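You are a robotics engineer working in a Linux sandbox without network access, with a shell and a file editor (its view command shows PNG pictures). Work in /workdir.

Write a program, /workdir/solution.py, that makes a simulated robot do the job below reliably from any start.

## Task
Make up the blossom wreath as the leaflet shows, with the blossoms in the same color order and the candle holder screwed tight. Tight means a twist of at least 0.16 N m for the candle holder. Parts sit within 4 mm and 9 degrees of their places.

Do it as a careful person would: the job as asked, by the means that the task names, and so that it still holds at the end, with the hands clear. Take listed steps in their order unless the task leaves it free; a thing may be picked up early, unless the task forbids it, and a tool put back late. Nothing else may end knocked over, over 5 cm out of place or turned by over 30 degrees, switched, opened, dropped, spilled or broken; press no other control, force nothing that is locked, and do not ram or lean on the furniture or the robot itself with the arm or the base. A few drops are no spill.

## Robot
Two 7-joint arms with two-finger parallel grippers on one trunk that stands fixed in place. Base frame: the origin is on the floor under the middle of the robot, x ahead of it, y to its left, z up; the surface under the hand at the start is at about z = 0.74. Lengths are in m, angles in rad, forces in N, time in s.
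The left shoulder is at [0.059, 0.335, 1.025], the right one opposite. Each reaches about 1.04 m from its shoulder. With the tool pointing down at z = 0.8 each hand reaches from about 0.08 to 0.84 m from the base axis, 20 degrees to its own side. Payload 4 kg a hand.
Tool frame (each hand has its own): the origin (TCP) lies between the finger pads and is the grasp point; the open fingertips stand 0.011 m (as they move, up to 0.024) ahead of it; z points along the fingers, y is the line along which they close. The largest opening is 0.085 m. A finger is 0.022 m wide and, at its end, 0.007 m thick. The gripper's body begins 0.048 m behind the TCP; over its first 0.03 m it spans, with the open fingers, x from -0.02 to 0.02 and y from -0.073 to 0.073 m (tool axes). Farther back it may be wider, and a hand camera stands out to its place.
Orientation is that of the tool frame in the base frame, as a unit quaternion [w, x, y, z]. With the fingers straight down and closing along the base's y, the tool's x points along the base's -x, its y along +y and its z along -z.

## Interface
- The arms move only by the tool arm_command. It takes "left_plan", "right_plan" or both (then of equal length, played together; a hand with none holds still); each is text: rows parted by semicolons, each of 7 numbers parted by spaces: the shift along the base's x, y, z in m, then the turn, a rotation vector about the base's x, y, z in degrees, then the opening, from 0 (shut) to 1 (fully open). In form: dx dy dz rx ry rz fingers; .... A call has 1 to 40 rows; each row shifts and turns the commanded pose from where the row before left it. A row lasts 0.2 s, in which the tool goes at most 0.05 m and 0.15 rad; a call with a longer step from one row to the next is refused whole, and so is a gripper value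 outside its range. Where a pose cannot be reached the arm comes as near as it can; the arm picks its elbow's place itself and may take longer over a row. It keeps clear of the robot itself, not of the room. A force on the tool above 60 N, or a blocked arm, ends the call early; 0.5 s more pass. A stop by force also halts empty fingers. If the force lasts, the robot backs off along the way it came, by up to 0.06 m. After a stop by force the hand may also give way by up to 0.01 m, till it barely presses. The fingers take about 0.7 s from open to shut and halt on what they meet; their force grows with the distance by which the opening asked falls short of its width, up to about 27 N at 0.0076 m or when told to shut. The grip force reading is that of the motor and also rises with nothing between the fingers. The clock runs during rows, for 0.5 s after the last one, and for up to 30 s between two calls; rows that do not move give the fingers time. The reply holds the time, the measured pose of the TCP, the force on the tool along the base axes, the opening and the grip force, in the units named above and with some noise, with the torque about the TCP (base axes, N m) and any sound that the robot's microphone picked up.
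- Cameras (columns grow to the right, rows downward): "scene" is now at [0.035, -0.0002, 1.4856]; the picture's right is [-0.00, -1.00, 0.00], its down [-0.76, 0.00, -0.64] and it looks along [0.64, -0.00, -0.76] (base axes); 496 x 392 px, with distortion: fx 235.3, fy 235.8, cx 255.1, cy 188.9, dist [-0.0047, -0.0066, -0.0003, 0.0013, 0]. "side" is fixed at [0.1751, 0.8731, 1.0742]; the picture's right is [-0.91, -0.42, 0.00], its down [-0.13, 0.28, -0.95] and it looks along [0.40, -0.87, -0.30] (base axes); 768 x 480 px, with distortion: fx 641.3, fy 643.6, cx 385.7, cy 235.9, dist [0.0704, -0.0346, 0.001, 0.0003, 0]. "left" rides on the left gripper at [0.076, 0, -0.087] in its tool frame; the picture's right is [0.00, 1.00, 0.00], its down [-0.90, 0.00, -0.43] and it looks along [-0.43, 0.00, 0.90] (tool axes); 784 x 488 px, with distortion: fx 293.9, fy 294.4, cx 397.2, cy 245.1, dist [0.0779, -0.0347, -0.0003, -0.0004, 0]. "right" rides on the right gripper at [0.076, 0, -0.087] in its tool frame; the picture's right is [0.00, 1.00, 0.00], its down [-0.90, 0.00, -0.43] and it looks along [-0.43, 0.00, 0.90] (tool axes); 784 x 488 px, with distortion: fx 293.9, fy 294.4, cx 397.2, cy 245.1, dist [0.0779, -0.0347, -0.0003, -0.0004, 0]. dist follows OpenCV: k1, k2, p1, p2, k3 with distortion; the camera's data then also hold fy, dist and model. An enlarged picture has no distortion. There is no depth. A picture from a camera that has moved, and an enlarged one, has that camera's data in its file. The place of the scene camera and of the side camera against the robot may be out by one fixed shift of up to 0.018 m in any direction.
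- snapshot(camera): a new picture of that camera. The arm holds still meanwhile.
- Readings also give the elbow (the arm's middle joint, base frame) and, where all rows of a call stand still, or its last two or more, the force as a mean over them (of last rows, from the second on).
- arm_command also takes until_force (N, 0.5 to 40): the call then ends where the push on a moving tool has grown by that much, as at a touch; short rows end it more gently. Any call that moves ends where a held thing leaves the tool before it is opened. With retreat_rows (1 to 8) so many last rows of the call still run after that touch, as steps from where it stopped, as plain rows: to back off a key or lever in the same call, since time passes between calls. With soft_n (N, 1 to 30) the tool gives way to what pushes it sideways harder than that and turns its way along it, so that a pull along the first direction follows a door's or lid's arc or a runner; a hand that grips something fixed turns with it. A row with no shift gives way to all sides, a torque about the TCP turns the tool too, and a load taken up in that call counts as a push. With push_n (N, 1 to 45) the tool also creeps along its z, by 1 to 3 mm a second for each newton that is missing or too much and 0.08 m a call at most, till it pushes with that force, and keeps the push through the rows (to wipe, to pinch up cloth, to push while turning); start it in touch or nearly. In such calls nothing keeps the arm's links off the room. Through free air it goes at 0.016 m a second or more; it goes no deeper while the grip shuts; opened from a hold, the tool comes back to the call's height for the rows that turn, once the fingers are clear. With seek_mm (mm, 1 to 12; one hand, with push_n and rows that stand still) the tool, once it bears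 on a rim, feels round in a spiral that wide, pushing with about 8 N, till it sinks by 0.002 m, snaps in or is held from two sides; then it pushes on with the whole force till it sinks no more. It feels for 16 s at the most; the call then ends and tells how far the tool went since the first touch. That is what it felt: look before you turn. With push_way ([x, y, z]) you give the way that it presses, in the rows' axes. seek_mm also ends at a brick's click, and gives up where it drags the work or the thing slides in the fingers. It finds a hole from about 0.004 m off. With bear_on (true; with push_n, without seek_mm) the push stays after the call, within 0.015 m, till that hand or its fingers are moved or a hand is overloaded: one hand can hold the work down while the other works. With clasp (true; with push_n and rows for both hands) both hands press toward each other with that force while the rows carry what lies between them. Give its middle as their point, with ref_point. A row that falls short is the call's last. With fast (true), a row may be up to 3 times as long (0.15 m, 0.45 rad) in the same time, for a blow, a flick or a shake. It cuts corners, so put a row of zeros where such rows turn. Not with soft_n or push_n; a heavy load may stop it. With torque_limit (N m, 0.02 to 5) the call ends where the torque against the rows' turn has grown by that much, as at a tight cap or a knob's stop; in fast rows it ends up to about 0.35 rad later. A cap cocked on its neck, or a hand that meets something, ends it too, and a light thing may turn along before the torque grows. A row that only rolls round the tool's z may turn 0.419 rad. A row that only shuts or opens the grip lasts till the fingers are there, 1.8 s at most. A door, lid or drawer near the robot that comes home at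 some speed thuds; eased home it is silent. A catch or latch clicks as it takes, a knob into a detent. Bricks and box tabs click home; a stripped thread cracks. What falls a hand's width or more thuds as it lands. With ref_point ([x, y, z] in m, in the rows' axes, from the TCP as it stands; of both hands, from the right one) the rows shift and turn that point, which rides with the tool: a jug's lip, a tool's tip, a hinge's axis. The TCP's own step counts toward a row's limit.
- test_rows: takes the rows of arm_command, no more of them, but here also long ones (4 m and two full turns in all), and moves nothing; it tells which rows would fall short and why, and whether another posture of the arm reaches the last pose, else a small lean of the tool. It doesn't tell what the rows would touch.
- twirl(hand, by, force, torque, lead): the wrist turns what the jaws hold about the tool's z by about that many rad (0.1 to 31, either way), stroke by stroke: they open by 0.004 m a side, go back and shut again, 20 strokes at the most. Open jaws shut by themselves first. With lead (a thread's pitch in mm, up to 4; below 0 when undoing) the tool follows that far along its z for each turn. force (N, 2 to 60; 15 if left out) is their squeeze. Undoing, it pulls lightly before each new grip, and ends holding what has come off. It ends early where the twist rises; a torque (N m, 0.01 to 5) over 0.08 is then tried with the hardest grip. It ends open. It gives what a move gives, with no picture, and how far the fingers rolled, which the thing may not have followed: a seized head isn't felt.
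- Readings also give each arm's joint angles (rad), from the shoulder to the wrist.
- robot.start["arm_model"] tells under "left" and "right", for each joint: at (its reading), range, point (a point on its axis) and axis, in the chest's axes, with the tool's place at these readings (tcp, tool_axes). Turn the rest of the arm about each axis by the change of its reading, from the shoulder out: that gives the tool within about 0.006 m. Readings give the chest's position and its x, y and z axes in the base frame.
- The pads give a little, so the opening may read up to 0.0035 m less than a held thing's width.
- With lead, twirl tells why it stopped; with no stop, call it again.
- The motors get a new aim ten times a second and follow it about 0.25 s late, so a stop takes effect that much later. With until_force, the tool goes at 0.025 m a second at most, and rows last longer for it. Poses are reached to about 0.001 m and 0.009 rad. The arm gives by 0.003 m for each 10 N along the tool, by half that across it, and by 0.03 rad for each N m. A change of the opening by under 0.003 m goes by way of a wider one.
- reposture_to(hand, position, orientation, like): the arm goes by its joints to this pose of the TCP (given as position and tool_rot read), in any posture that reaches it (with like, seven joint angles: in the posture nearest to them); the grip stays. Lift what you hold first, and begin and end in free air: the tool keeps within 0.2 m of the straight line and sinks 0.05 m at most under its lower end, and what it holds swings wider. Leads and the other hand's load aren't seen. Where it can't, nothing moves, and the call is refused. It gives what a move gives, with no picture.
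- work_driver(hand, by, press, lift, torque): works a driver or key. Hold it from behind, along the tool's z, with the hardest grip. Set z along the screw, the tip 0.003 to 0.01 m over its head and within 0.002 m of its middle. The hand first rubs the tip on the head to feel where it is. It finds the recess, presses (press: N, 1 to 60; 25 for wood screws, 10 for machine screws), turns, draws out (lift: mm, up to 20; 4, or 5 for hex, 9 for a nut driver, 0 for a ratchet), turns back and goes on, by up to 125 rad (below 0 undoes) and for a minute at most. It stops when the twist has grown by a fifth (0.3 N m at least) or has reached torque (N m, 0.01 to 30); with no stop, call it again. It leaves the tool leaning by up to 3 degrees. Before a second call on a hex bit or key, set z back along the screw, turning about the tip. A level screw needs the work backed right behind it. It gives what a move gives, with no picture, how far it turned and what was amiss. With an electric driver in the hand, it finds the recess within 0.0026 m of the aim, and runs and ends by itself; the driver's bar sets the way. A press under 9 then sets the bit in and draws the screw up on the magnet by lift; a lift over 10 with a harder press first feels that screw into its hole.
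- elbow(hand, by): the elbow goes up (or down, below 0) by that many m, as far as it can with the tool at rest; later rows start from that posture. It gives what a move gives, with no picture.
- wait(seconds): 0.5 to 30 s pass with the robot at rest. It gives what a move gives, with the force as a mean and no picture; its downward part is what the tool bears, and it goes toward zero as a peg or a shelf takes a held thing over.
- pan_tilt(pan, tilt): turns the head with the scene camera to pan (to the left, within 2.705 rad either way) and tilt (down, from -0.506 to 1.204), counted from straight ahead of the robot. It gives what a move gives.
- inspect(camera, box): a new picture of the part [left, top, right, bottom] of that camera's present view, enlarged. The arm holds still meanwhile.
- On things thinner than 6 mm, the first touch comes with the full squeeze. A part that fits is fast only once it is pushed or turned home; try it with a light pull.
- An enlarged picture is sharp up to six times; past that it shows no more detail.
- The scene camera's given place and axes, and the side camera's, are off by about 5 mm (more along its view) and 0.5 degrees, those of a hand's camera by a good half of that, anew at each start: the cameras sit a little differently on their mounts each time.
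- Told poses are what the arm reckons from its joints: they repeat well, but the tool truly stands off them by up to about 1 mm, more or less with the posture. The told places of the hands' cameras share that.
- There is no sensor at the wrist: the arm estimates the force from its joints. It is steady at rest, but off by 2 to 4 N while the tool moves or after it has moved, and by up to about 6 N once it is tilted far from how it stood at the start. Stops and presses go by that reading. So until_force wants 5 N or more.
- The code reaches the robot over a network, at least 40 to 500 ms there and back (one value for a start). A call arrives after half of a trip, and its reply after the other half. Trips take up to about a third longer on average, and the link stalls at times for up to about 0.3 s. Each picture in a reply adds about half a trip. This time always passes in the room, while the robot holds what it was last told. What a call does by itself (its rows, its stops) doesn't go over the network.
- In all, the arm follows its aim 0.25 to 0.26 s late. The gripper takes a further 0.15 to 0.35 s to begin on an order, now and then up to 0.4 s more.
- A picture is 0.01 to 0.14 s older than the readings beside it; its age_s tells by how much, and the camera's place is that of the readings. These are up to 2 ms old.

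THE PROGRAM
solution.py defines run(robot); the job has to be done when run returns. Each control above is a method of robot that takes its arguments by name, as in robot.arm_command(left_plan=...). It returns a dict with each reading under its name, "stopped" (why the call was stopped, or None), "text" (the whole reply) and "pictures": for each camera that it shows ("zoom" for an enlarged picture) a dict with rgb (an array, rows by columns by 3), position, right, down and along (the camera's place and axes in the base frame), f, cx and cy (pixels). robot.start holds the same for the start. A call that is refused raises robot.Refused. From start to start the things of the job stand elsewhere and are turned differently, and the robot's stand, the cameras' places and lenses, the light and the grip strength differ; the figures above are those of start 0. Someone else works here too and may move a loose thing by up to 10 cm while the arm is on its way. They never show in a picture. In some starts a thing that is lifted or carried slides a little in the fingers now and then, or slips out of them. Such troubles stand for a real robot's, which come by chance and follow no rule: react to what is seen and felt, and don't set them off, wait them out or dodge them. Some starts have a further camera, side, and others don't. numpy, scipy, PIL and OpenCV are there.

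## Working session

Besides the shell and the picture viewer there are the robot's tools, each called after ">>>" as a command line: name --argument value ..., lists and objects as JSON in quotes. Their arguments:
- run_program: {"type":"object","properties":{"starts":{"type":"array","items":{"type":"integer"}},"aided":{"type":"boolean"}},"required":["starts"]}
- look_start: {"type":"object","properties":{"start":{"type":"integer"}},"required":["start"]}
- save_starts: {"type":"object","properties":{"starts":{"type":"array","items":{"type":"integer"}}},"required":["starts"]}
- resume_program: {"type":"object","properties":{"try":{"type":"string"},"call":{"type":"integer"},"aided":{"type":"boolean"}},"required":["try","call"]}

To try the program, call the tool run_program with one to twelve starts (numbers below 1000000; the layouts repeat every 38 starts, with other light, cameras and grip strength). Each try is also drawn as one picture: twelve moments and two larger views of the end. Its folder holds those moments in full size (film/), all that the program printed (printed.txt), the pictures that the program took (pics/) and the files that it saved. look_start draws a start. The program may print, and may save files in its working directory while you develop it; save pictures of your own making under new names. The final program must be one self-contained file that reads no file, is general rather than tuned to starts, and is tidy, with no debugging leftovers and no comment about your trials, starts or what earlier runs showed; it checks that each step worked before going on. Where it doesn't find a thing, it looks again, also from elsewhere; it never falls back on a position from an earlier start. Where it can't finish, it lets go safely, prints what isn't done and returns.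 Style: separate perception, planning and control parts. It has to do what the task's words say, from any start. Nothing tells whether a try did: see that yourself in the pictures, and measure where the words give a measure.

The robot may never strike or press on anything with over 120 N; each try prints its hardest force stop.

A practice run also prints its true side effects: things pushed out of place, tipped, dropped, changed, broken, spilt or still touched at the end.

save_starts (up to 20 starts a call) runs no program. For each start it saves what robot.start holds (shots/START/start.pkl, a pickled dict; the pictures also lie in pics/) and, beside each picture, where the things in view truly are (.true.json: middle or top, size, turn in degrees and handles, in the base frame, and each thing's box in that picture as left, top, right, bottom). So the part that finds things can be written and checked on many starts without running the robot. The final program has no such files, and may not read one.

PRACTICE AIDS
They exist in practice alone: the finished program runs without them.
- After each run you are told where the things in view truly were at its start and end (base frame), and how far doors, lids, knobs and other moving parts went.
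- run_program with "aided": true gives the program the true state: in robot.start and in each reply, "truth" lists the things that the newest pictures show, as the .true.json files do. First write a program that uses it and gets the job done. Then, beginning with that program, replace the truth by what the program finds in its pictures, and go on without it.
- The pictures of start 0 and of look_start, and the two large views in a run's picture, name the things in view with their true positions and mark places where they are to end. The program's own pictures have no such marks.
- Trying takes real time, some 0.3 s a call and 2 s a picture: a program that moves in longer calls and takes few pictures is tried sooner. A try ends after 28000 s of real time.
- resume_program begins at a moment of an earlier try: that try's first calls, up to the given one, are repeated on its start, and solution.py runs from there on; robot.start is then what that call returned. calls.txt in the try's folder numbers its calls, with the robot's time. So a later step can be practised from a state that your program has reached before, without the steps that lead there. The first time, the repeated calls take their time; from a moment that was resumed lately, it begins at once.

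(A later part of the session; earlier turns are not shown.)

```bash
cd /workdir && cat src/10_shapes.py src/20_vision.py
```

```text
# =============================================================================
# The kit's shapes
#
# contours(eye) gives, in the shape's own frame, points on its edges, their
# tangents and whether each is seen from eye. faint is the contrast at which
# one of its edges counts half, hulls are point sets whose convex hulls
# together cover the shape, and skin are points that show the shape's colour.
# =============================================================================


def joined(pieces):
    return tuple(np.concatenate(column) for column in zip(*pieces))


def arc(radius, z, count, start=0.0, end=2 * np.pi):
    angles = start + (np.arange(count) + 0.5) / count * (end - start)
    return radius * heading(angles) + z * UP, heading(angles + np.pi / 2)


def line(start, end, count):
    shares = (np.arange(count)[:, None] + 0.5) / count
    return start + shares * (end - start), np.tile(unit(end - start), (count, 1))


class Turned:
    """A solid of revolution, in mm.

    bands are its slices (z0, z1, outer radius at z0 and at z1, inner radius),
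    the main one first; rims are the circles (radius, z) that show as edges.
    """

    def __init__(self, bands, rims, spacing=2.0, faint=0.06, opaque=True):
        self.bands, self.spacing = np.array(bands) * MM, spacing * MM
        self.skin = arc(0.8 * self.bands[0, 2], self.bands[0, :2].mean(), 24)[0]
        self.rim_z, self.rim_radii = self.bands[0, 1], [r for r in self.bands[0, 3:] if r]
        self.rims = joined(arc(r * MM, z * MM, int(2 * np.pi * r / spacing) + 1) for r, z in rims)
        self.faint, self.opaque = faint, opaque
        self.radius, self.height = self.bands[:, 2:4].max(), self.bands[:, 1].max()
        self.hulls = [np.r_[arc(r0, z0, 16)[0], arc(r1, z1, 16)[0]] for z0, z1, r0, r1, _ in self.bands]

    def contours(self, eye):
        pieces = [self.rims]
        for z0, z1, r0, r1, _ in self.bands:
            cosine = (r0 + (r1 - r0) * (eye[2] - z0) / (z1 - z0)) / (np.hypot(*eye[:2]) + 1e-9)
            for side in (-1, 1):
                way = heading(azimuth(eye) + side * np.arccos(np.clip(cosine, -1, 1)))
                points, tangents = line(r0 * way + z0 * UP, r1 * way + z1 * UP,
                                        int((z1 - z0) / self.spacing + 0.5))
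                pieces.append((points, tangents * (abs(cosine) < 0.9)))
        points, tangents = joined(pieces)
        return points, tangents, tangents.any(1) & ~self.hides(points, eye)

    def hides(self, points, eye):
        hidden = np.zeros(len(points), bool)
        if self.opaque:
            steps = np.linspace(0.15, 1, 24) ** 2 * np.hypot(2 * self.radius, self.height)
            way = points[:, None] + unit(eye - points)[:, None] * steps[:, None]
            r, z = np.hypot(way[..., 0], way[..., 1]), way[..., 2]
            for z0, z1, r0, r1, inner in self.bands:
                outer = r0 + (r1 - r0) * (z - z0) / (z1 - z0)
                hidden |= np.any((z > z0) & (z < z1) & (r >= inner) & (r < outer - 0.03 * MM), 1)
        return hidden


class Pick(Turned):
    """A stem and a knob with a crown of petals or leaves between them.

    crown is a list of closed or open polylines along the crown's outer edge.
    """

    def __init__(self, bands, rims, crown):
        super().__init__(bands, rims, spacing=1.2, faint=0.08)
        self.edge = np.concatenate(crown)
        self.rims = joined([(self.edge, np.concatenate([unit(np.gradient(c, axis=0)) for c in crown])), self.rims])
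        self.rim_z, self.rim_radii = self.edge[:, 2].mean(), [flat_distance(self.edge, 0).mean()]
        self.reach = flat_distance(self.edge, 0).max()
        self.hulls += [np.r_[c, [self.bands[2, 1] * UP]] for c in crown]
        self.skin = self.edge[::4] * [0.75, 0.75, 1]

    def contours(self, eye):
        points, tangents, seen = super().contours(eye)
        share = (self.rim_z - points[:, 2]) / (eye[2] - points[:, 2] + 1e-9)
        behind = (share > 0) & (flat_distance(points + share[:, None] * (eye - points), 0) < self.reach)
        behind[:len(self.edge)] = False
        return points, tangents, seen & ~behind


class Wire:
    """A shape whose contours are seen from anywhere above it."""

    faint = 0.08

    def __init__(self, pieces, hulls=(), skin=()):
        self.points, self.tangents = joined(pieces)
        self.hulls, self.skin = hulls, skin

    def contours(self, eye):
        return self.points, self.tangents, np.ones(len(self.points), bool)


class Group:
    """Shapes that stand in fixed poses against each other."""

    faint = 0.08

    def __init__(self, members):
        self.members = members

    def contours(self, eye):
        pieces = []
        for shape, pose in self.members:
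            points, tangents, seen = shape.contours(apply(inverse(pose), eye))
            pieces.append((apply(pose, points), tangents @ pose[:3, :3].T, seen))
        return joined(pieces)


BASE_RADIUS, BASE_THICKNESS = 135 * MM, 14 * MM
RING_INNER, RING_MIDDLE, RING_HEIGHT = 92 * MM, 113.5 * MM, 18 * MM
STEM_LENGTH = 16 * MM

# The edge of a blossom's petals, every 3 degrees: its radius and its height, in mm.
PETAL_RADII = (
    25.7, 26.4, 26.7, 26.6, 26.5, 26.3, 26.4, 26.4, 26.3, 26.2, 25.8, 25.1, 24.8, 25.7, 26.2,
    26.5, 26.6, 26.7, 26.7, 26.7, 26.9, 27.0, 26.7, 26.4, 26.1, 26.9, 27.1, 26.9, 26.6, 26.4,
    26.4, 26.4, 26.4, 26.2, 25.8, 25.2, 24.5, 25.3, 25.6, 25.8, 25.9, 25.9, 25.8, 26.0, 26.1,
    26.0, 25.9, 25.3, 25.2, 25.8, 26.0, 25.9, 25.9, 25.8, 25.8, 25.8, 25.7, 25.5, 25.4, 24.9,
    24.1, 24.8, 25.4, 25.8, 25.9, 26.0, 26.0, 26.0, 26.1, 26.2, 26.2, 25.9, 25.5, 25.4, 26.0,
    26.2, 26.1, 26.0, 26.0, 25.9, 26.1, 26.0, 25.9, 25.5, 25.0, 24.8, 25.5, 25.9, 26.2, 26.3,
    26.3, 26.3, 26.4, 26.5, 26.6, 26.4, 25.9, 25.5, 26.2, 26.4, 26.5, 26.4, 26.2, 26.2, 26.3,
    26.2, 26.0, 25.7, 25.3, 25.6, 26.0, 26.3, 26.4, 26.4, 26.4, 26.4, 26.6, 26.6, 26.5, 26.0,
)
PETAL_HEIGHTS = (
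    32.2, 32.9, 33.0, 32.7, 32.3, 32.0, 32.3, 32.3, 32.4, 32.5, 32.5, 32.3, 31.5, 31.7, 32.0,
    32.0, 32.2, 32.2, 32.4, 32.5, 32.7, 32.5, 32.1, 31.6, 31.7, 31.7, 32.6, 33.2, 33.2, 33.1,
    33.2, 33.3, 33.3, 33.3, 33.2, 33.0, 32.5, 31.2, 31.4, 31.5, 31.6, 31.6, 31.7, 31.6, 31.3,
    31.4, 31.7, 32.2, 32.5, 32.8, 32.7, 32.3, 31.9, 31.9, 32.0, 32.2, 32.4, 32.5, 32.3, 32.2,
    32.0, 30.8, 30.9, 31.0, 31.1, 31.2, 31.3, 31.2, 31.2, 31.2, 31.6, 32.1, 32.4, 32.5, 32.5,
    32.1, 31.8, 31.8, 32.0, 32.1, 32.2, 32.3, 32.4, 32.4, 32.3, 31.0, 30.9, 31.1, 31.2, 31.3,
    31.4, 31.5, 31.5, 31.3, 31.4, 31.9, 32.2, 32.5, 32.7, 32.4, 32.1, 31.9, 31.9, 32.1, 32.2,
    32.3, 32.3, 32.3, 31.5, 31.4, 31.7, 31.8, 32.0, 32.0, 32.1, 32.1, 31.7, 31.3, 31.5, 31.8,
)
# Half of a leaf's edge from stalk to tip (x, y, z in mm), and each leaf's turn in degrees and its stretch.
LEAF_EDGE = ((9, 3.3, 19.1), (11, 4.9, 19.6), (13, 6.4, 20.3), (16, 8.2, 21.0), (19, 9.5, 21.6), (22, 9.8, 22.0),
             (25, 9.2, 22.1), (28, 7.6, 22.0), (31, 5.0, 21.7), (33, 3.0, 21.4), (34.7, 0.0, 20.8))
LEAVES = ((1.1, 1.006), (72.1, 1.001), (144.0, 1.003), (217.4, 1.019), (289.0, 1.029))


def quarter_shape():
    """A ring quarter: the origin is under its middle eyelet, x points outward."""
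    top = RING_HEIGHT * UP - RING_MIDDLE * heading(0)
    pieces = [arc(RING_INNER, 0, 36, -44 * DEG, 44 * DEG), arc(BASE_RADIUS, 0, 44, -44 * DEG, 44 * DEG)]
    pieces += [line(RING_INNER * way, BASE_RADIUS * way, 10) for way in heading([-44.53 * DEG, 44.53 * DEG])]
    holes = [(-15, 4.4), (15, 4.4)] + [(angle, radius) for angle in (-30, 0, 30) for radius in (3.05, 6.0)]
    for angle, radius in holes:
        points, tangents = arc(radius * MM, 0, 16)
        pieces.append((points + RING_MIDDLE * heading(angle * DEG), tangents))
    hulls = [np.array([top + r * heading((start + a) * DEG) - z * UP
                       for r in (RING_INNER, BASE_RADIUS) for a in (0, 7.5, 15) for z in (0, RING_HEIGHT)])
             for start in range(-45, 45, 15)]
    skin = np.concatenate([arc(RING_MIDDLE + r * MM, 0, 14, -43 * DEG, 43 * DEG)[0] for r in (-15, 15)])
    return Wire([(points + top, tangents) for points, tangents in pieces], hulls, skin + top)


def leaf_edges():
    half = np.array([np.interp(np.linspace(0, 10, 17), range(11), column) for column in zip(*LEAF_EDGE)]).T
    leaf = np.r_[half[:-1] * [1, -1, 1], half[::-1]] * MM
    return [leaf * [stretch, 1, 1] @ turn(UP * angle * DEG).T for angle, stretch in LEAVES]


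def petal_edge():
    return (heading(np.arange(120) * 3 * DEG) * np.c_[PETAL_RADII].T + np.outer(PETAL_HEIGHTS, UP)) * MM


STEM = [(0, 2, 1.8, 2.9, 0), (2, 16, 2.9, 2.9, 0)]
SHAPES = {
    "quarter": quarter_shape(),
    "dish": Turned([(0, 11.4, 30, 30, 27), (0, 3, 27.1, 27.1, 3.4)],
                   [(30, 11.4), (29.4, 12), (27.6, 12), (27, 11.4), (30, 0.6), (4, 3), (3.35, 0)]),
    "holder": Turned([(15, 32.4, 21, 21, 18), (11, 15, 11, 21, 0), (0, 11, 11, 11, 0)],
                     [(20.4, 33), (18.6, 33), (21, 15), (18, 18), (11, 11), (11, 0.5)]),
    "candle": Turned([(0, 58.5, 17, 17, 0), (58.5, 60, 17, 16, 0), (60, 68, 2, 4.4, 0), (68, 80, 4.4, 0.5, 0)],
                     [(17, 1), (16, 60)]),
    "glass": Turned([(0, 114, 26.2, 26.2, 23.2)], [(26.2, 114), (23.2, 114), (26.2, 0), (23.2, 0)],
                    faint=0.03, opaque=False),
    "leaf": Pick(STEM + [(16, 20, 8, 8, 0), (20, 24, 5.5, 6.85, 0), (24, 34, 6.85, 6.85, 0), (34, 38, 6.85, 4, 0)],
                 [(4, 38), (1.8, 0)], leaf_edges()),
    "blossom": Pick(STEM + [(16, 26, 8, 8, 0), (28, 41, 6.2, 6.2, 0), (41, 44, 6.2, 4, 0)],
                    [(4, 44), (1.8, 0)], [petal_edge()]),
}
PEG = Turned([(0, 14.4, 4, 4, 0), (14.4, 17.4, 4, 2.4, 0)], [(4, 0), (2.4, 17.4)])
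STUD = Turned([(0, 11, 3, 3, 0), (11, 13, 3, 2, 0)], [(3, 0), (2, 13)])
STUD_END = Turned([(3, 11, 3, 3, 0), (11, 13, 3, 2, 0)], [(3, 11), (2, 13)], spacing=0.8)
BASE_RIM = Wire([arc(BASE_RADIUS, -1.6 * MM, 100)])


def peg_poses(quarter):
    """Poses on the base, whose origin is the middle of its top face."""
    return [make_pose(RING_MIDDLE * heading((90 * quarter + angle) * DEG)) for angle in (30, 60)]


BARE_BASE = Group([(BASE_RIM, np.eye(4)), (STUD, np.eye(4))]
                  + [(PEG, pose) for quarter in range(4) for pose in peg_poses(quarter)])

WIDEST = 85 * MM


def fingertip_depth(opening):
    """How far ahead of the TCP the fingertips stand; they swing on an arc."""
    return np.sqrt((57.15 * MM) ** 2 - (opening / 2 - 5.8 * MM) ** 2) - 33 * MM


def box_corners(low, high):
    return np.stack(np.meshgrid(*zip(low, high)), -1).reshape(-1, 3)


def finger_hulls(opening):
    """The pads, the finger ends and the links behind them, in the tool frame."""
    y, tip = opening / 2 / MM, fingertip_depth(opening) / MM
    hulls = [box_corners((-11.5, y, tip - 38), (11.5, y + 7.5, tip)),
             np.r_[box_corners((-8, y + 7, tip - 4), (8, y + 9, tip - 3)),
                   box_corners((-14, y + 4, tip - 48), (14, y + 20, tip - 36))],
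             np.r_[box_corners((-19, y + 3, tip - 60), (19, y + 31, tip - 42)),
                   box_corners((-20, 6, -85), (20, 52 + y / 2, -65))]]
    return [hull * [MM, side * MM, MM] for hull in hulls for side in (-1, 1)]


# The palm, the wrist, the camera on its bracket and the two housings on the wrist.
PALM = box_corners((-37, -40, -150), (37, 40, -62)) * MM
HAND_HULLS = [PALM,
              box_corners((-44, -44, -350), (44, 44, -150)) * MM,
              box_corners((30, -20, -125), (103, 20, -77)) * MM,
              box_corners((30, -47, -170), (80, 47, -135)) * MM,
              box_corners((-56, -20, -120), (-30, 20, -75)) * MM]
# =============================================================================
# Perception: pictures and the fitting of shapes to their edges
# =============================================================================


class View:
    """A picture with the pose of its camera and a mask of what is clear in it.

    balance is the hue that this camera sees in the base's wood; hues count from there.
    """

    def __init__(self, picture, pose, balance=0.0):
        self.rgb = np.ascontiguousarray(picture["rgb"])
        self.focal = np.array([picture["f"], picture.get("fy", picture["f"])])
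        self.middle = np.array([picture["cx"], picture["cy"]]) - 0.5
        self.dist = picture.get("dist")
        self.pose, self.balance = pose, balance
        self.clear = np.pad(np.ones(np.array(self.rgb.shape[:2]) - 6, np.uint8), 3)
        self.smoothed = {}

    @property
    def eye(self):
        return self.pose[:3, 3]

    def project(self, points):
        local = (points - self.eye) @ self.pose[:3, :3]
        flat = local[..., :2] / np.maximum(local[..., 2:], 1e-4)
        if self.dist is not None:
            k1, k2, p1, p2, k3 = self.dist
            x, y = np.moveaxis(np.clip(flat, -3, 3), -1, 0)
            r2 = np.minimum(x * x + y * y, 2.8)
            radial = 1 + r2 * (k1 + r2 * (k2 + r2 * k3))
            flat = np.stack([x * radial + 2 * p1 * x * y + p2 * (r2 + 2 * x * x),
                             y * radial + 2 * p2 * x * y + p1 * (r2 + 2 * y * y)], -1)
        return flat * self.focal + self.middle

    def rays(self, pixels):
        flat = (np.asarray(pixels, float) - self.middle) / self.focal
        if self.dist is not None:
            flat = cv2.undistortPoints(flat.reshape(-1, 1, 2), np.eye(3),
                                       np.asarray(self.dist)).reshape(flat.shape)
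        return unit(np.concatenate([flat, np.ones_like(flat[..., :1])], -1) @ self.pose[:3, :3].T)

    def at_height(self, pixels, z):
        rays = self.rays(pixels)
        return self.eye + rays * (z - self.eye[2]) / np.minimum(rays[..., 2:], -1e-3)

    def pixel_size(self, point):
        return max((point - self.eye) @ self.pose[:3, 2], 0.01) / self.focal[0]

    def without(self, hulls):
        """The same view with whatever the hulls cover masked out."""
        view = copy(self)
        view.clear = self.clear.copy()
        for hull in hulls:
            corners = cv2.convexHull(np.clip(self.project(hull), -2e4, 2e4).astype(np.int32))
            cv2.fillConvexPoly(view.clear, corners, 0)
            cv2.polylines(view.clear, [corners], True, 0, 5)
        return view

    def shows(self, points):
        return sample(self.clear, self.project(points)) > 0

    def colours(self, pixels, blur=0.7):
        blur = round(blur, 1)
        if blur not in self.smoothed:
            self.smoothed[blur] = cv2.GaussianBlur(self.rgb, (0, 0), blur)
        return sample(self.smoothed[blur], pixels).astype(np.float32)

    def hues(self, points):
        """Log ratios of red and of blue to green."""
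        light = np.log(self.colours(self.project(points), 1.0) + 5)
        return light[..., ::2] - light[..., 1:2] - self.balance


def told_pose(picture):
    axes = np.c_[picture["right"], picture["down"], picture["along"]]
    return make_pose(picture["position"], turn(rotvec(axes)))


def sample(image, pixels):
    """Reads an image between its pixels, for an array of places of any shape."""
    count = pixels.size // 2
    grid = np.zeros((-(-max(count, 1) // 1024) * 1024, 2), np.float32)
    grid[:count] = np.clip(pixels.reshape(-1, 2), -1e4, 1e4)
    values = cv2.remap(image, grid.reshape(-1, 1024, 2), None, cv2.INTER_LINEAR,
                       borderMode=cv2.BORDER_REPLICATE)
    return values.reshape(len(grid), -1)[:count].reshape(pixels.shape[:-1] + image.shape[2:])


def contrast(a, b):
    """How much two colours differ; a change of hue counts for more than one of light."""
    red, green, blue = np.moveaxis(a - b, -1, 0)
    return np.sqrt((red + green + blue) ** 2 / 9 + (red - green) ** 2 + (green - blue) ** 2 + (blue - red) ** 2)


@dataclass
class Edges:
    """Edges of one picture that were matched to points of a shape's contours."""
    view: View
    index: np.ndarray
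    points: np.ndarray
    pixels: np.ndarray
    normals: np.ndarray
    weights: np.ndarray

    def misses(self, pose):
        return ((self.view.project(apply(pose, self.points)) - self.pixels) * self.normals).sum(1)

    def slopes(self, pose):
        """How the misses change as the pose is nudged."""
        places = apply(pose, self.points)
        moves = (self.view.project(places + 1e-5 * np.eye(3)[:, None]) - self.view.project(places)) / 1e-5
        by_shift = (moves * self.normals).sum(-1).T
        return np.c_[by_shift, np.cross(places - pose[:3, 3], by_shift)]


def outline(view, shape, pose):
    """The seen contour points of a shape, with their pixels and normals."""
    points, tangents, seen = shape.contours(apply(inverse(pose), view.eye))
    index = np.flatnonzero(seen & view.shows(apply(pose, points)))
    pixels = view.project(apply(pose, points[index]))
    along = unit(view.project(apply(pose, points[index] + 1e-5 * tangents[index])) - pixels)
    return index, points[index], pixels, along[:, ::-1] * [1, -1]


def edge_profiles(view, pixels, normals, offsets, faint):
    """Contrast, and edge strength from 0 to 1, at even offsets along each normal."""
    step = offsets[1] - offsets[0]
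    across = np.r_[offsets[0] - step, offsets, offsets[-1] + step]
    places = pixels[:, None] + across[:, None] * normals[:, None]
    aside = 1.5 * step * (normals[:, None, ::-1] * [1, -1])
    left, middle, right = (view.colours(places + k * aside, 0.7 * step) for k in (-1, 0, 1))
    mean = (left + middle + right) / 3
    strength = contrast(mean[:, 2:], mean[:, :-2])
    slant = contrast(left[:, 1:-1], right[:, 1:-1])
    floor = faint * (mean[:, 1:-1].mean(-1) + 40)
    return strength, strength ** 2 / (strength ** 2 + 2 * slant ** 2 + floor ** 2)


def match_edges(view, shape, pose, reach):
    """For each seen contour point, the likeliest edge within reach."""
    index, points, pixels, normals = outline(view, shape, pose)
    span = max(reach / view.pixel_size(pose[:3, 3]), 2.5)
    step = 2.0 ** max(0, np.ceil(np.log2(span / 14)))
    offsets = np.arange(-np.ceil(span / step) - 1, np.ceil(span / step) + 2) * step
    raw, strength = edge_profiles(view, pixels, normals, offsets, shape.faint)
    before, here, after = raw[:, :-2], raw[:, 1:-1], raw[:, 2:]
    merit = strength[:, 1:-1] * ((here >= before) & (here > after))
    nearness = np.exp(-(offsets[1:-1] / span) ** 2)
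    best = np.arange(len(index)), (merit * here ** 0.25 * nearness).argmax(1)
    bend = np.minimum(before[best] - 2 * here[best] + after[best], -1e-9)
    offset = offsets[1:-1][best[1]] + step * np.clip((before[best] - after[best]) / (2 * bend), -1, 1)
    return Edges(view, index, points, pixels + offset[:, None] * normals, normals, merit[best])


@dataclass
class Fit:
    """A fitted pose; support is the share of the contour that lies on edges."""
    pose: np.ndarray
    support: float


def stiffness(shifts, turns, axes=np.eye(3), lever=np.zeros(3)):
    """A prior for a pose, from its likely shifts along and turns about given axes.

    The turns go round the point that lies lever from the pose's origin.
    """
    moves = np.kron(np.eye(2), axes.T)
    moves[:3, 3:] = axes.T @ np.cross(lever, np.eye(3))
    likely = np.r_[np.broadcast_to(shifts, 3), np.broadcast_to(turns, 3)]
    return moves.T @ np.diag(likely ** -2.0) @ moves


def fit_pose(shape, pose, views, prior, reaches=(3 * MM, 1.5 * MM, 0.8 * MM, 0.5 * MM), anchor=None):
    """Moves a shape till its contours lie on the pictures' edges."""
    anchor = pose if anchor is None else anchor
    for reach in reaches:
        matches = [match_edges(view, shape, pose, reach) for view in views]
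        slopes = [m.slopes(pose) for m in matches]
        for softness in (0.6, 0.4, 0.25, 0.25):
            normal, pull = prior.copy(), prior @ step_between(pose, anchor)
            for m, slope in zip(matches, slopes):
                size = m.view.pixel_size(pose[:3, 3])
                miss = m.misses(pose)
                weight = m.weights / (1 + (miss / max(softness * reach / size, 0.7)) ** 2) ** 2
                weight /= max(1.0, 0.25 * MM / size) ** 2
                normal += slope.T @ (slope * weight[:, None])
                pull -= slope.T @ (weight * miss)
            pose = nudged(pose, np.linalg.solve(normal, pull))
    return Fit(pose, edge_support(matches, pose))


def edge_support(matches, pose):
    hits = [m.weights * np.exp(-(m.misses(pose) / max(1.2, 0.3 * MM / m.view.pixel_size(pose[:3, 3]))) ** 2)
            for m in matches]
    hits = np.concatenate(hits)
    return hits.sum() / max(len(hits), 30)


def edge_scores(view, shape, reference, poses, coarseness):
    """How well a shape's contours lie on edges in each of many poses near a reference.

    Gives the summed edge strength and the number of points seen, for each pose.
    Edges that all run one way count for less.
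    """
    points, tangents, seen = shape.contours(apply(inverse(reference), view.eye))
    ends = np.stack([points[seen], points[seen] + 1e-4 * tangents[seen]])[:, ::max(1, seen.sum() // 100)]
    placed = ends[:, None] @ poses[:, :3, :3].transpose(0, 2, 1) + poses[:, None, :3, 3]
    pixels, ahead = view.project(placed)
    along = unit(ahead - pixels)
    blur = 2 ** (np.round(2 * np.log2(max(0.7, coarseness / view.pixel_size(reference[:3, 3])))) / 2)
    across = 1.3 * blur * along[..., ::-1] * [1, -1]
    a, b, c, d = view.colours(pixels + np.stack([across, -across, 1.3 * blur * along, -1.3 * blur * along]), blur)
    strength, slant = contrast(a, b) ** 2, contrast(c, d) ** 2
    floor = (2 * shape.faint * ((a + b).mean(-1) / 2 + 40)) ** 2
    shown = sample(view.clear, pixels) > 0
    hits = shown * strength / (strength + 6 * slant + floor)
    one_way = abs((hits * (along[..., 0] + 1j * along[..., 1]) ** 2).sum(1))
    return hits.sum(1) - 0.6 * one_way, shown.sum(1)


def grid(*axes):
    return np.stack(np.meshgrid(*axes, indexing="ij"), -1).reshape(-1, len(axes))


def spread(half, step):
    count = int(np.ceil(half / step - 1e-9))
    return np.arange(-count, count + 1) * step


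def pose_scores(shape, reference, poses, views, coarseness):
    total, count = np.sum([edge_scores(view, shape, reference, poses, coarseness) for view in views], 0)
    return total / (count + 40)


def variants(pose, steps):
    """The pose nudged by each of many steps."""
    poses = np.tile(pose, (len(steps), 1, 1))
    poses[:, :3, 3] += steps[:, :3]
    poses[:, :3, :3] = Rotation.from_rotvec(steps[:, 3:]).as_matrix() @ pose[:3, :3]
    return poses


def best_shift(shape, pose, views, shifts, coarseness):
    """The best of the pose's shifted copies."""
    poses = variants(pose, np.pad(shifts, ((0, 0), (0, 3))))
    scores = pose_scores(shape, pose, poses, views, coarseness)
    return Fit(poses[scores.argmax()], scores.max())


def home_in(shape, pose, views, prior, coarseness=2 * MM, count=300):
    """Fits a shape that may be as far off as the prior allows.

    Trial poses are drawn round the best of the last ones, on ever finer edges.
    """
    random = np.random.default_rng(0)
    middle, scatter = np.zeros(6), np.linalg.inv(prior)
    for grain in np.geomspace(coarseness, 0.5 * MM, 7):
        steps = middle + random.standard_normal((count, 6)) @ np.linalg.cholesky(scatter).T
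        scores = pose_scores(shape, nudged(pose, middle), variants(pose, steps), views, grain)
        best = steps[np.argsort(-scores)[:count // 12]]
        middle, scatter = best.mean(0), 0.8 * np.cov(best.T) + 0.15 * scatter
    return fit_pose(shape, nudged(pose, middle), views, prior, (1.5 * MM, 0.8 * MM, 0.5 * MM), anchor=pose)


def best_of(fits):
    return max(fits, key=lambda fit: fit.support)


def ranked(fits):
    return sorted(fits, key=lambda fit: -fit.support)
```

```bash
cd /workdir && cat src/25_base.py src/30_finding.py src/35_leaflet.py src/37_terrain.py src/38_closeup.py
```

```text
# =============================================================================
# Perception: the wreath base, and the cameras' calibration on it
# =============================================================================


def find_base(views, height):
    """The base's place, roughly and without its turn, by its round edge."""
    shifts = grid(spread(0.06, 0.012), spread(0.06, 0.012), [0])
    tiles = grid(np.arange(0.25, 0.8, 0.13), spread(0.39, 0.13), [height])
    rough = best_of(best_shift(BASE_RIM, make_pose(tile), views, shifts, 7 * MM) for tile in tiles)
    return best_shift(BASE_RIM, rough.pose, views, shifts / 4, 5 * MM)


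def fit_bare_base(view, rough):
    """The pose of the base in one view, from a place that is up to a few cm off."""
    shifts = grid(spread(0.03, 0.005), spread(0.03, 0.005), spread(0.024, 0.008))
    pose = best_shift(BASE_RIM, rough, [view], shifts, 3 * MM).pose
    pose = fit_pose(BASE_RIM, pose, [view], stiffness(0.02, 1e-4), (6 * MM, 3 * MM, 2 * MM)).pose
    angles = np.arange(-45, 45, 0.5) * DEG
    pegs = np.array([p[:3, 3] + z * UP for k in range(4) for p in peg_poses(k) for z in (4 * MM, 12 * MM)])
    places = np.array([apply(spun(pose, angle), pegs) for angle in angles])
    shown = view.shows(places)
    light = np.log(view.colours(view.project(places), 2 * MM / view.pixel_size(pose[:3, 3]))[..., 1] + 10)
    pose = spun(pose, angles[((light * shown).sum(1) / np.maximum(shown.sum(1), 1)).argmin()])
    return fit_pose(BARE_BASE, pose, [view], stiffness(0.02, 0.05), (4 * MM, 3 * MM, 2 * MM, MM, MM))


def calibrate(tools, views, bases, mount):
    """The camera's pose on the tool, and the base's pose, from views of the bare base."""
    matches = [match_edges(view, BARE_BASE, base, MM) for view, base in zip(views, bases)]

    def misses(x):
        errors = [x[:6] / 0.01, x[12:] / np.resize([1e-4] * 3 + [7e-4] * 3, len(x) - 12)]
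        for tool, edges, slack in zip(tools, matches, x[12:].reshape(-1, 6)):
            edges.view.pose = nudged(tool, slack) @ nudged(mount, x[:6])
            errors.append(edges.misses(nudged(bases[0], x[6:12])) * np.sqrt(edges.weights))
        return np.concatenate(errors)

    for edges, base in zip(matches, bases):
        on_rim = edges.index < len(BASE_RIM.points)
        edges.weights = edges.weights * np.where(on_rim, 0.05, 1) / (1 + edges.misses(base) ** 2) ** 2
    x = least_squares(misses, np.zeros(12 + 6 * len(views)), x_scale=MM).x
    return nudged(mount, x[:6]), nudged(bases[0], x[6:12])
# =============================================================================
# Perception: finding the loose parts
# =============================================================================

# The parts' hues, and how far they spread.
HUES = {"green": ((-0.42, -0.27), (0.21, 0.30)), "brass": ((0.10, -0.72), (0.22, 0.48)),
        "white": ((-0.125, 0.17), (0.06, 0.11)), "pink": ((0.40, 0.45), (0.25, 0.18)),
        "yellow": ((0.04, -0.62), (0.16, 0.36)), "purple": ((0.10, 0.77), (0.20, 0.30)),
        "wood": ((0.01, 0.0), (0.08, 0.13)), "mat": ((-0.23, 0.32), (0.07, 0.11))}
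BLOSSOM_COLOURS = ("white", "pink", "yellow", "purple")
# The support from which a fit leaves no doubt, and the share of it that will do.
SURE = {"quarter": 0.62, "blossom": 0.55, "leaf": 0.48, "dish": 0.42, "holder": 0.5, "candle": 0.45, "glass": 0.36}
FAIR = 0.62


@dataclass(eq=False)
class Part:
    """A part of the kit; seat is its place on the base, once it has been put there."""
    kind: str
    colour: str
    pose: np.ndarray = None
    seat: np.ndarray = None

    def __str__(self):
        return f"{self.colour} {self.kind}"

    @property
    def shape(self):
        return SHAPES[self.kind]

    @property
    def middle(self):
        return apply(self.pose, self.shape.skin.mean(0))

    @property
    def hulls(self):
        return [apply(self.pose, hull) for hull in self.shape.hulls]

    def box(self, margin):
        points = np.concatenate(self.hulls)
        return box_corners(points.min(0) - [margin, margin, 0], points.max(0) + [margin, margin, 0])

    def covers(self, place):
        spots = apply(self.pose, self.shape.skin) if self.kind == "quarter" else self.middle[None]
        return np.linalg.norm((spots - place) * [1, 1, 0.7], axis=1).min() < (0.012 if len(spots) > 1 else 0.024)


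def likeness(hues, colour):
    middle, width = HUES[colour]
    off = (hues - middle) / width
    return 1 / (1 + (off[..., 0] ** 2 + off[..., 1] ** 2) ** 3)


def colour_share(views, points, colour):
    """For each point, how much of what the views show there has that colour."""
    shown = [view.shows(points) for view in views]
    return sum(s * likeness(view.hues(points), colour) for s, view in zip(shown, views)) / np.maximum(sum(shown), 1.3)


def nearest_views(views, point, count=4):
    around = point + arc(0.035, 0, 12)[0]
    return sorted((v for v in views if v.shows(around).mean() > 0.45),
                  key=lambda v: flat_distance(v.eye, point) - 0.4 * v.shows(around).mean())[:count]


class Area:
    """A level grid on the mat over which things are sought, leaving out the leaflet."""

    CELL = 2 * MM

    def __init__(self, middle, halves, ground, leaflet):
        xs, ys = (at + spread(half, self.CELL) for at, half in zip(middle, halves))
        self.points, self.leaflet = grid(xs, ys, [ground]).reshape(len(xs), len(ys), 3), leaflet

    def peaks(self, layers, heights, least):
        """The places where maps, one for each height, have their peaks; the highest first."""
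        best, level = np.max(layers, 0).astype(np.float32), np.argmax(layers, 0)
        cells = np.nonzero((best > least) & (best == cv2.dilate(best, np.ones((19, 19)))))
        places = self.points[cells] + np.outer(np.asarray(heights)[level[cells]], UP)
        places = places[np.argsort(-best[cells])]
        behind, aside, _ = apply(inverse(self.leaflet), places).T
        return list(places[(behind < -0.01) | (abs(aside) > 0.215)])

    def patches(self, views, colour, size):
        """The middles of patches of a colour that are about that size."""
        heights, layers = np.arange(4, 55, 10) * MM, []
        for height in heights:
            share = colour_share(views, self.points[::2, ::2] + height * UP, colour)
            share = cv2.resize(share, self.points.shape[1::-1])
            agreed, wide = (cv2.GaussianBlur(share ** 3, (0, 0), k * size / self.CELL) for k in (0.25, 0.55))
            doubted = cv2.GaussianBlur(share * (1 - share), (0, 0), 0.55 * size / self.CELL)
            layers.append((agreed - 1.1 * wide) * (wide / (wide + doubted + 1e-3)) ** 2)
        return self.peaks(layers, heights, 0.004)

    def rings(self, views, shape):
        """The middles of level circles that could be a round part's rim."""
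        across = spread(max(shape.rim_radii) + 4 * MM, self.CELL)
        offsets = across[:, None] + 1j * across
        ring = sum(np.exp(-((abs(offsets) - r) / (1.8 * MM)) ** 2) for r in shape.rim_radii)
        ring /= ring.sum()
        facing = ring * np.exp(2j * np.angle(offsets))
        heights, layers = shape.rim_z + np.array([-7, 0, 14]) * MM, []
        for height in heights:
            total, count = 0, 0.7
            for view in views:
                pixels = view.project(self.points + height * UP)
                shown = np.float32(sample(view.clear, pixels) > 0)
                plan = cv2.GaussianBlur(view.colours(pixels, 1.0), (0, 0), 0.6)
                light = plan.mean(-1, keepdims=True)
                dx, dy = np.gradient(np.dstack([light, 1.7 * (plan - light)]), axis=(0, 1))
                weight = shown / ((dx * dx + dy * dy).sum(-1) + (0.7 * shape.faint * (light[..., 0] + 40)) ** 2)
                total += (cv2.filter2D((dx * dx - dy * dy).sum(-1) * weight, -1, facing.real)
                          + cv2.filter2D((2 * dx * dy).sum(-1) * weight, -1, facing.imag))
                count += cv2.filter2D(shown, -1, ring)
            layers.append(total / count)
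        return [place - (shape.rim_z - shape.skin[:, 2].mean()) * UP for place in self.peaks(layers, heights, 0.15)]


def centred(shape, middle, rotation):
    return make_pose(middle - rotation @ shape.skin.mean(0), rotation)


def leanings(most):
    """Rotations that lean z to all sides, by up to most and about 18 degrees apart."""
    return [turn(tilt * heading(side)) for tilt in np.arange(0, most + 0.01, 18 * DEG)
            for side in np.linspace(0, 2 * np.pi, int(20 * np.sin(tilt)) + 1, endpoint=False)]


def with_petals_matched(fit, views, prior):
    """A blossom's fit, turned about its stem so that the petals' ruffles match."""
    shape = SHAPES["blossom"]
    count = len(shape.edge)
    matches = [match_edges(view, shape, fit.pose, 2 * MM) for view in views]
    misses, slopes, weights = [], [], []
    for m in matches:
        rim = m.index < count
        rolled = np.array([shape.edge[(m.index[rim] - k) % count] @ turn(UP * k * 2 * np.pi / count).T
                           for k in range(count)])
        misses.append(((m.view.project(apply(fit.pose, rolled)) - m.pixels[rim]) * m.normals[rim]).sum(-1))
        slopes.append(m.slopes(fit.pose)[rim])
        weights.append(m.weights[rim])
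    misses, slopes, weights = np.hstack(misses), np.vstack(slopes), np.hstack(weights)
    misses -= (misses * weights) @ slopes @ np.linalg.solve(slopes.T @ (slopes * weights[:, None]) + prior, slopes.T)
    likeliest = np.argsort(np.abs(misses) @ weights)[:3]
    return best_of(fit_pose(shape, spun(fit.pose, k * 2 * np.pi / count), views, prior, (MM, 0.7 * MM, 0.5 * MM))
                   for k in likeliest)


def refit(kind, pose, views, prior, coarseness=2 * MM):
    """The exact pose of a part whose pose is known as well as the prior says."""
    shape = SHAPES[kind]
    fit = best_of([fit_pose(shape, pose, views, prior), home_in(shape, pose, views, prior, coarseness)])
    if kind == "leaf":
        return best_of(fit_pose(shape, spun(fit.pose, spin * DEG), views, prior, (1.5 * MM, MM, 0.7 * MM, 0.5 * MM))
                       for spin in range(0, 360, 72))
    return best_of([fit, with_petals_matched(fit, views, prior)]) if kind == "blossom" else fit


def blossom_colour(hues):
    """The blossom colour that is nearest to most of the hues."""
    red, blue = np.median(hues, 0)
    if blue > 0.3 and red > -0.03:
        return "purple" if blue - red > 0.38 else "pink"
    return "yellow" if blue < -0.17 else "white"


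def confirm(part, pose, views, shift=3 * MM, lean=0.15):
    """Fits a part that lies near a pose. A fit on the wrong colour has no support."""
    shape, poses = part.shape, [pose]
    if part.kind == "quarter":
        centre = make_pose(-RING_MIDDLE * heading(0))
        poses += [spun(pose @ centre, slide * DEG) @ inverse(centre) for slide in (-30, -15, 15, 30)]
        pose = poses[pose_scores(shape, pose, np.array(poses), views, 2.5 * MM).argmax()]
        lean /= 3
    fit = refit(part.kind, pose, views, stiffness(shift, lean, lever=pose[:3, :3] @ shape.skin.mean(0)))
    skin = apply(fit.pose, shape.skin)
    hues = np.concatenate([view.hues(skin)[view.shows(skin)] for view in views] + [np.zeros((1, 2))])
    if (likeness(hues, "green").mean() > 0.4) != (part.colour == "green") and part.kind != "glass":
        fit.support = 0.0
    if part.kind == "blossom" and blossom_colour(hues) != part.colour:
        fit.support = 0.0
    return fit


def trials_at(part, middle, views, most_lean):
    """For each lean of a part, the pose in which its silhouette best covers a patch of colour."""
    shape = part.shape
    spins = {"quarter": np.arange(0, 360, 5), "leaf": np.arange(0, 72, 14.4)}.get(part.kind, np.zeros(1)) * DEG
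    cell = 3 * MM if part.kind == "quarter" else 1.5 * MM
    half, play = 36, 20
    plane = middle + cell * grid(spread(half + play, 1), spread(half + play, 1), [0])
    colours = {part.colour, "green" if part.kind == "blossom" else part.colour}
    patches = [np.float32(view.shows(plane) * np.max([likeness(view.hues(plane), c) for c in colours], 0))
               .reshape(2 * (half + play) + 1, -1) for view in views]
    sights = np.array([(view.eye - middle) / (view.eye - middle)[2] for view in views])
    shifts = grid(spread(12, 1), spread(12, 1), spread(0.018, 3 * MM) / cell) @ np.r_[np.eye(3)[:2], [sights.mean(0)]]
    cells = [np.clip(np.round(shifts - shifts[:, 2:] * sight).astype(int) + play, 0, 2 * play).T for sight in sights]

    def best_cover(pose):
        hulls = [(apply(pose, hull) - middle) / cell for hull in shape.hulls]
        cover = 0
        for patch, sight, (rows, columns, _) in zip(patches, sights, cells):
            shadow = np.zeros((2 * half + 1,) * 2, np.float32)
            for hull in hulls:
                corners = np.round(8 * ((hull - hull[:, 2:] * sight)[:, 1::-1] + half))
                cv2.fillConvexPoly(shadow, cv2.convexHull(corners.astype(np.int32, order="C")), 1, shift=3)
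            margin = cv2.dilate(shadow, np.ones((9, 9))) - shadow
            cover += cv2.matchTemplate(patch, shadow - margin, cv2.TM_CCORR)[rows, columns] / shadow.sum()
        return Fit(shifted(pose, cell * shifts[cover.argmax()]), cover.max() / len(views))

    return [best_of(best_cover(centred(shape, middle, leaning @ turn(UP * spin))) for spin in spins)
            for leaning in leanings(min(most_lean, 18 * DEG) if part.kind == "quarter" else most_lean)]


def trial_poses(part, views, area, known, tipped):
    """Rough poses in which a part might lie, the likeliest first."""
    shape, has_rim = part.shape, part.kind not in ("quarter", "leaf")

    def worthwhile(places, count):
        return [place for place in places
                if len(nearest_views(views, place)) > 1 and not any(other.covers(place) for other in known)][:count]

    standing = []
    for place in worthwhile(area.rings(views, shape), 24) if has_rim else ():
        pose, near = centred(shape, place, np.eye(3)), nearest_views(views, place)
        if part.kind != "blossom" or colour_share(near, apply(pose, shape.skin), part.colour).mean() > 0.15:
            standing.append(best_shift(shape, pose, near, grid(*[spread(2 * MM, 2 * MM)] * 3), 1.5 * MM))
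    if part.colour not in HUES or (has_rim and not tipped):
        return [fit.pose for fit in ranked(standing)]
    rest = [view.without(hull for other in known if other.kind != "glass" for hull in other.hulls) for view in views]
    places = worthwhile(area.patches(rest, part.colour, 0.04 if tipped else 0.055), 6 if tipped else 16)
    if part.kind == "blossom":
        places += worthwhile(area.patches(rest, "green", 0.018), 3)
    by_place = [ranked(trials_at(part, place, nearest_views(views, place, 3), 144 * DEG * tipped)) for place in places]
    by_rank = [ranked(fits) for fits in zip(*by_place)]
    return [fit.pose for fits in [*by_rank[:1], ranked(standing)[:3], *by_rank[1:5]] for fit in fits]


def find_parts(sought, known, views, area):
    """Gives a pose to each sought part that the views show, and tells which are still missing.

    Parts that stand are sought first, then those that lie tipped.
    """
    missing, known = list(sought), list(known)
    for tipped in (False, True):
        for kind, colour in dict.fromkeys((part.kind, part.colour) for part in missing):
            alike = [part for part in missing if (part.kind, part.colour) == (kind, colour)]
            doubtful = []

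            def is_free(pose):
                return not any(other.covers(Part(kind, colour, pose).middle) for other in known)

            def accept(fit):
                if alike and is_free(fit.pose):
                    known.append(alike.pop(0))
                    known[-1].pose = fit.pose
                    missing.remove(known[-1])

            poses = filter(is_free, trial_poses(alike[0], views, area, known, tipped))
            for pose in islice(poses, 2 * len(alike) + (20 if tipped else 4)):
                near = nearest_views(views, Part(kind, colour, pose).middle)
                if alike and len(near) > 1:
                    fit = confirm(alike[0], pose, near)
                    if 0.5 < fit.support / SURE[kind] < 1.2:
                        fit = best_of([fit, confirm(alike[0], fit.pose, near, 5 * MM, 0.2)])
                    if fit.support > SURE[kind] + 0.1 * tipped:
                        accept(fit)
                    elif tipped and fit.support > FAIR * SURE[kind]:
                        doubtful.append(fit)
            for fit in ranked(doubtful):
                accept(fit)
    return missing
# =============================================================================
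# Perception: the leaflet
# =============================================================================

# An A3 sheet that leans back by 30 degrees; the origin is the middle of its lower edge.
LEAFLET_CORNERS = np.array([[0, 0.21, 0], [0, -0.21, 0], [0, -0.21, 0.297], [0, 0.21, 0.297]])
LEAFLET = Wire([line(a, b, 25) for a, b in zip(LEAFLET_CORNERS, np.roll(LEAFLET_CORNERS, -1, 0))],
               [box_corners((-0.003, -0.213, z), (0.01, 0.213, z + 0.01)) for z in np.arange(0, 0.295, 0.01)])
LEAFLET_LEAN = turn([0, 30 * DEG, 0])
# Its picture of the wreath from above: the middle, and the radius on which the picks stand.
PLAN_MIDDLE, PLAN_RADIUS = np.array([0, -0.1265, 0.044]), 0.028
EYELET_ANGLES = (15 + 30 * np.arange(12)) * DEG


def find_leaflet(scene, views, base):
    """The leaflet's pose behind the base, from the scene camera's view and the hands' views."""
    start = make_pose(base[:3, 3] - 16 * MM * UP, LEAFLET_LEAN)
    shifts = grid(np.arange(0.13, 0.34, 0.008), spread(0.3, 0.008), [0])
    trials = ranked(best_shift(LEAFLET, nudged(start, np.r_[0, 0, 0, UP * yaw]), [scene], shifts, 5 * MM)
                    for yaw in spread(21 * DEG, 3 * DEG))
    prior = stiffness((0.012, 0.012, MM), (0.003, 0.01, 0.04))
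    fits = [home_in(LEAFLET, trial.pose, views, prior, 5 * MM) for trial in trials[:3]]
    return best_of(fits + [Fit(trials[0].pose, min(trials[0].support, 0.3))])


def read_eyelet_colours(view, leaflet):
    """The colour of the pick in each eyelet, anticlockwise from a seam, or None if it can't be read."""
    names = ("green",) + BLOSSOM_COLOURS
    onto_sheet = np.array([[0, 0, 1], [0, 1, 0], [0, 0, 0]])
    spots = (PLAN_RADIUS * heading(EYELET_ANGLES)[:, None] + arc(3.6 * MM, 0, 12)[0]) @ onto_sheet + PLAN_MIDDLE
    places = apply(leaflet, spots + grid([0], spread(0.024, MM), spread(0.024, MM))[:, None, None])
    paper = np.median(view.hues(apply(leaflet, PLAN_MIDDLE + arc(0.048, 0, 60)[0] @ onto_sheet)), 0)
    expected = np.array([HUES[name][0] for name in names]) - HUES["white"][0] + paper
    misses = np.linalg.norm(view.hues(places)[..., None, :] - expected, axis=-1).mean(2)
    is_leaf = np.arange(12) % 3 == 1
    best = np.where(is_leaf, misses[..., 0], misses[..., 1:].min(-1)).sum(1).argmin()
    colours = [names[k] for k in misses[best].argmin(1)]
    whole = colours[1::3] == ["green"] * 4 and all(colours.count(name) == 2 for name in BLOSSOM_COLOURS)
    return colours if whole and view.shows(places[best]).all() else None
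# =============================================================================
# Perception: what else lies on the table
# =============================================================================

MAT_THICKNESS, RACK_HEIGHT, CLUTTER_HEIGHT = 8 * MM, 18 * MM, 80 * MM


def map_terrain(views, area, base, parts):
    """Hulls of the mat, of the racks across it and of the other things behind it."""
    views = [view.without(hull for part in parts for hull in part.hulls) for view in views]
    points = area.points

    def morphed(mask, operation, *size):
        return cv2.morphologyEx(np.uint8(mask), operation, np.ones([int(s / area.CELL) | 1 for s in size])) > 0

    def blobs(mask):
        outlines = cv2.findContours(np.uint8(mask), cv2.RETR_EXTERNAL, cv2.CHAIN_APPROX_SIMPLE)[0]
        return [cv2.convexHull(o)[:, 0] for o in sorted(outlines, key=cv2.contourArea, reverse=True)]

    def hulls(outlines, height):
        return [points[0, 0] + np.c_[o[:, ::-1] * area.CELL, np.full(len(o), height)] for o in outlines]

    on_base = flat_distance(points, base[:3, 3]) < BASE_RADIUS + 5 * MM
    bare_mat = morphed(colour_share(views, points, "mat") > 0.7, cv2.MORPH_OPEN, 6 * MM, 6 * MM)
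    mat = cv2.boxPoints(cv2.minAreaRect(blobs(morphed(bare_mat | on_base, cv2.MORPH_CLOSE, 0.01, 0.08))[0]))
    on_mat = cv2.fillConvexPoly(np.zeros(on_base.shape, np.uint8), np.int32(mat), 1) > 0
    inner = morphed(on_mat, cv2.MORPH_ERODE, 0.03, 0.03) & ~on_base
    raised = points + RACK_HEIGHT * UP
    racks = morphed((colour_share(views, raised, "wood") > 0.6) & inner, cv2.MORPH_OPEN, 0.012, 0.012)
    racks = morphed(racks, cv2.MORPH_DILATE, 0.14, 0) & inner & (colour_share(views, raised, "mat") < 0.5)
    table = points - MAT_THICKNESS * UP
    covered = (colour_share(views, table, "wood") < 0.15) & (sum(view.shows(table) for view in views) > 0)
    beside_leaflet = abs(apply(inverse(area.leaflet), table)[..., 1]) > 0.28
    behind = points[..., 0] > base[0, 3] + BASE_RADIUS
    clutter = morphed(covered & behind & beside_leaflet & ~on_mat, cv2.MORPH_OPEN, 0.03, 0.03)
    return hulls([mat], 0) + hulls(blobs(racks), RACK_HEIGHT) + hulls(blobs(clutter), CLUTTER_HEIGHT)
# =============================================================================
# Perception: close looks with one hand camera
# =============================================================================


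def sight_lying(part, view):
    """The exact pose of a part that lies about where it was last seen, or None if it is gone."""
    prior = stiffness((2 * MM, 2 * MM, 0.7 * MM), 0.06, lever=part.middle - part.pose[:3, 3])
    fit = refit(part.kind, part.pose, [view], prior)
    if fit.support < SURE[part.kind]:
        shifts = grid(spread(0.015, 1.5 * MM), spread(0.015, 1.5 * MM), [0])
        moved = best_shift(part.shape, part.pose, [view], shifts, MM).pose
        fit = best_of([fit, refit(part.kind, moved, [view], prior / 6)])
    return fit.pose if fit.support > FAIR * SURE[part.kind] else None


def sight_held(part, tool, view):
    """The exact pose of a part between the pads, along which it may have slid or turned, or None."""
    pinch = tool @ make_pose(0.018 * UP)
    wobble = 0.07 if isinstance(part.shape, Pick) else 0.01

    def fitted(pose, slide):
        prior = stiffness((slide, 0.3 * MM, slide), (wobble, 30 * slide, 0.05), tool[:3, :3], (pinch - pose)[:3, 3])
        return refit(part.kind, pose, [view], prior)

    fits = [fitted(part.pose, 1.5 * MM)]
    if fits[0].support < 1.15 * SURE[part.kind]:
        slides = grid(spread(0.012, 1.5 * MM), [0], np.arange(-0.012, 0.04, 1.5 * MM)) @ tool[:3, :3].T
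        swivels = [pinch @ make_pose(rotation=turn([0, angle, 0])) @ inverse(pinch) for angle in spread(0.5, 0.05)]
        rough = ranked(best_shift(part.shape, swivel @ part.pose, [view], slides, MM) for swivel in swivels)
        fits += [fitted(fit.pose, 3 * MM) for fit in rough[:4]]
    return best_of(fits).pose if best_of(fits).support > FAIR * SURE[part.kind] else None


def sight_fixed(shape, pose, view, near):
    """The exact pose of something on the base, which can only slide on the mat, or None."""
    prior = stiffness((2 * MM, 2 * MM, 0.02 * MM), (1e-4, 1e-4, 0.01), lever=near - pose[:3, 3])
    moved = best_shift(shape, pose, [view], grid(*[spread(6 * MM, 0.4 * MM)] * 2, [0]), 0.3 * MM).pose
    fit = best_of([fit_pose(shape, moved, [view], prior, (0.8 * MM, 0.5 * MM)), home_in(shape, pose, [view], prior)])
    return fit.pose if fit.support > 0.4 else None


def sight_moved(shape, base, view):
    """The pose of the base, with the shape that is built on it, after it has been pushed, or None."""
    rough = [best_shift(BASE_RIM, shifted(base, z * UP), [view], grid(*[spread(0.12, 5 * MM)] * 2, [0]), 3 * MM).pose
             for z in (0, RING_HEIGHT)]
    steps = grid(*[spread(6 * MM, 3 * MM)] * 2, [0], [0], [0], spread(44 * DEG, 1.5 * DEG))
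    fits = []
    for pose in rough:
        poses = variants(shifted(pose, (base[2, 3] - pose[2, 3]) * UP), steps)
        for best in np.argsort(-pose_scores(shape, pose, poses, [view], 2 * MM))[:4]:
            fits.append(fit_pose(shape, poses[best], [view], stiffness((0.01, 0.01, 0.02 * MM), (1e-4, 1e-4, 0.1))))
    return best_of(fits).pose if best_of(fits).support > 0.3 else None
```

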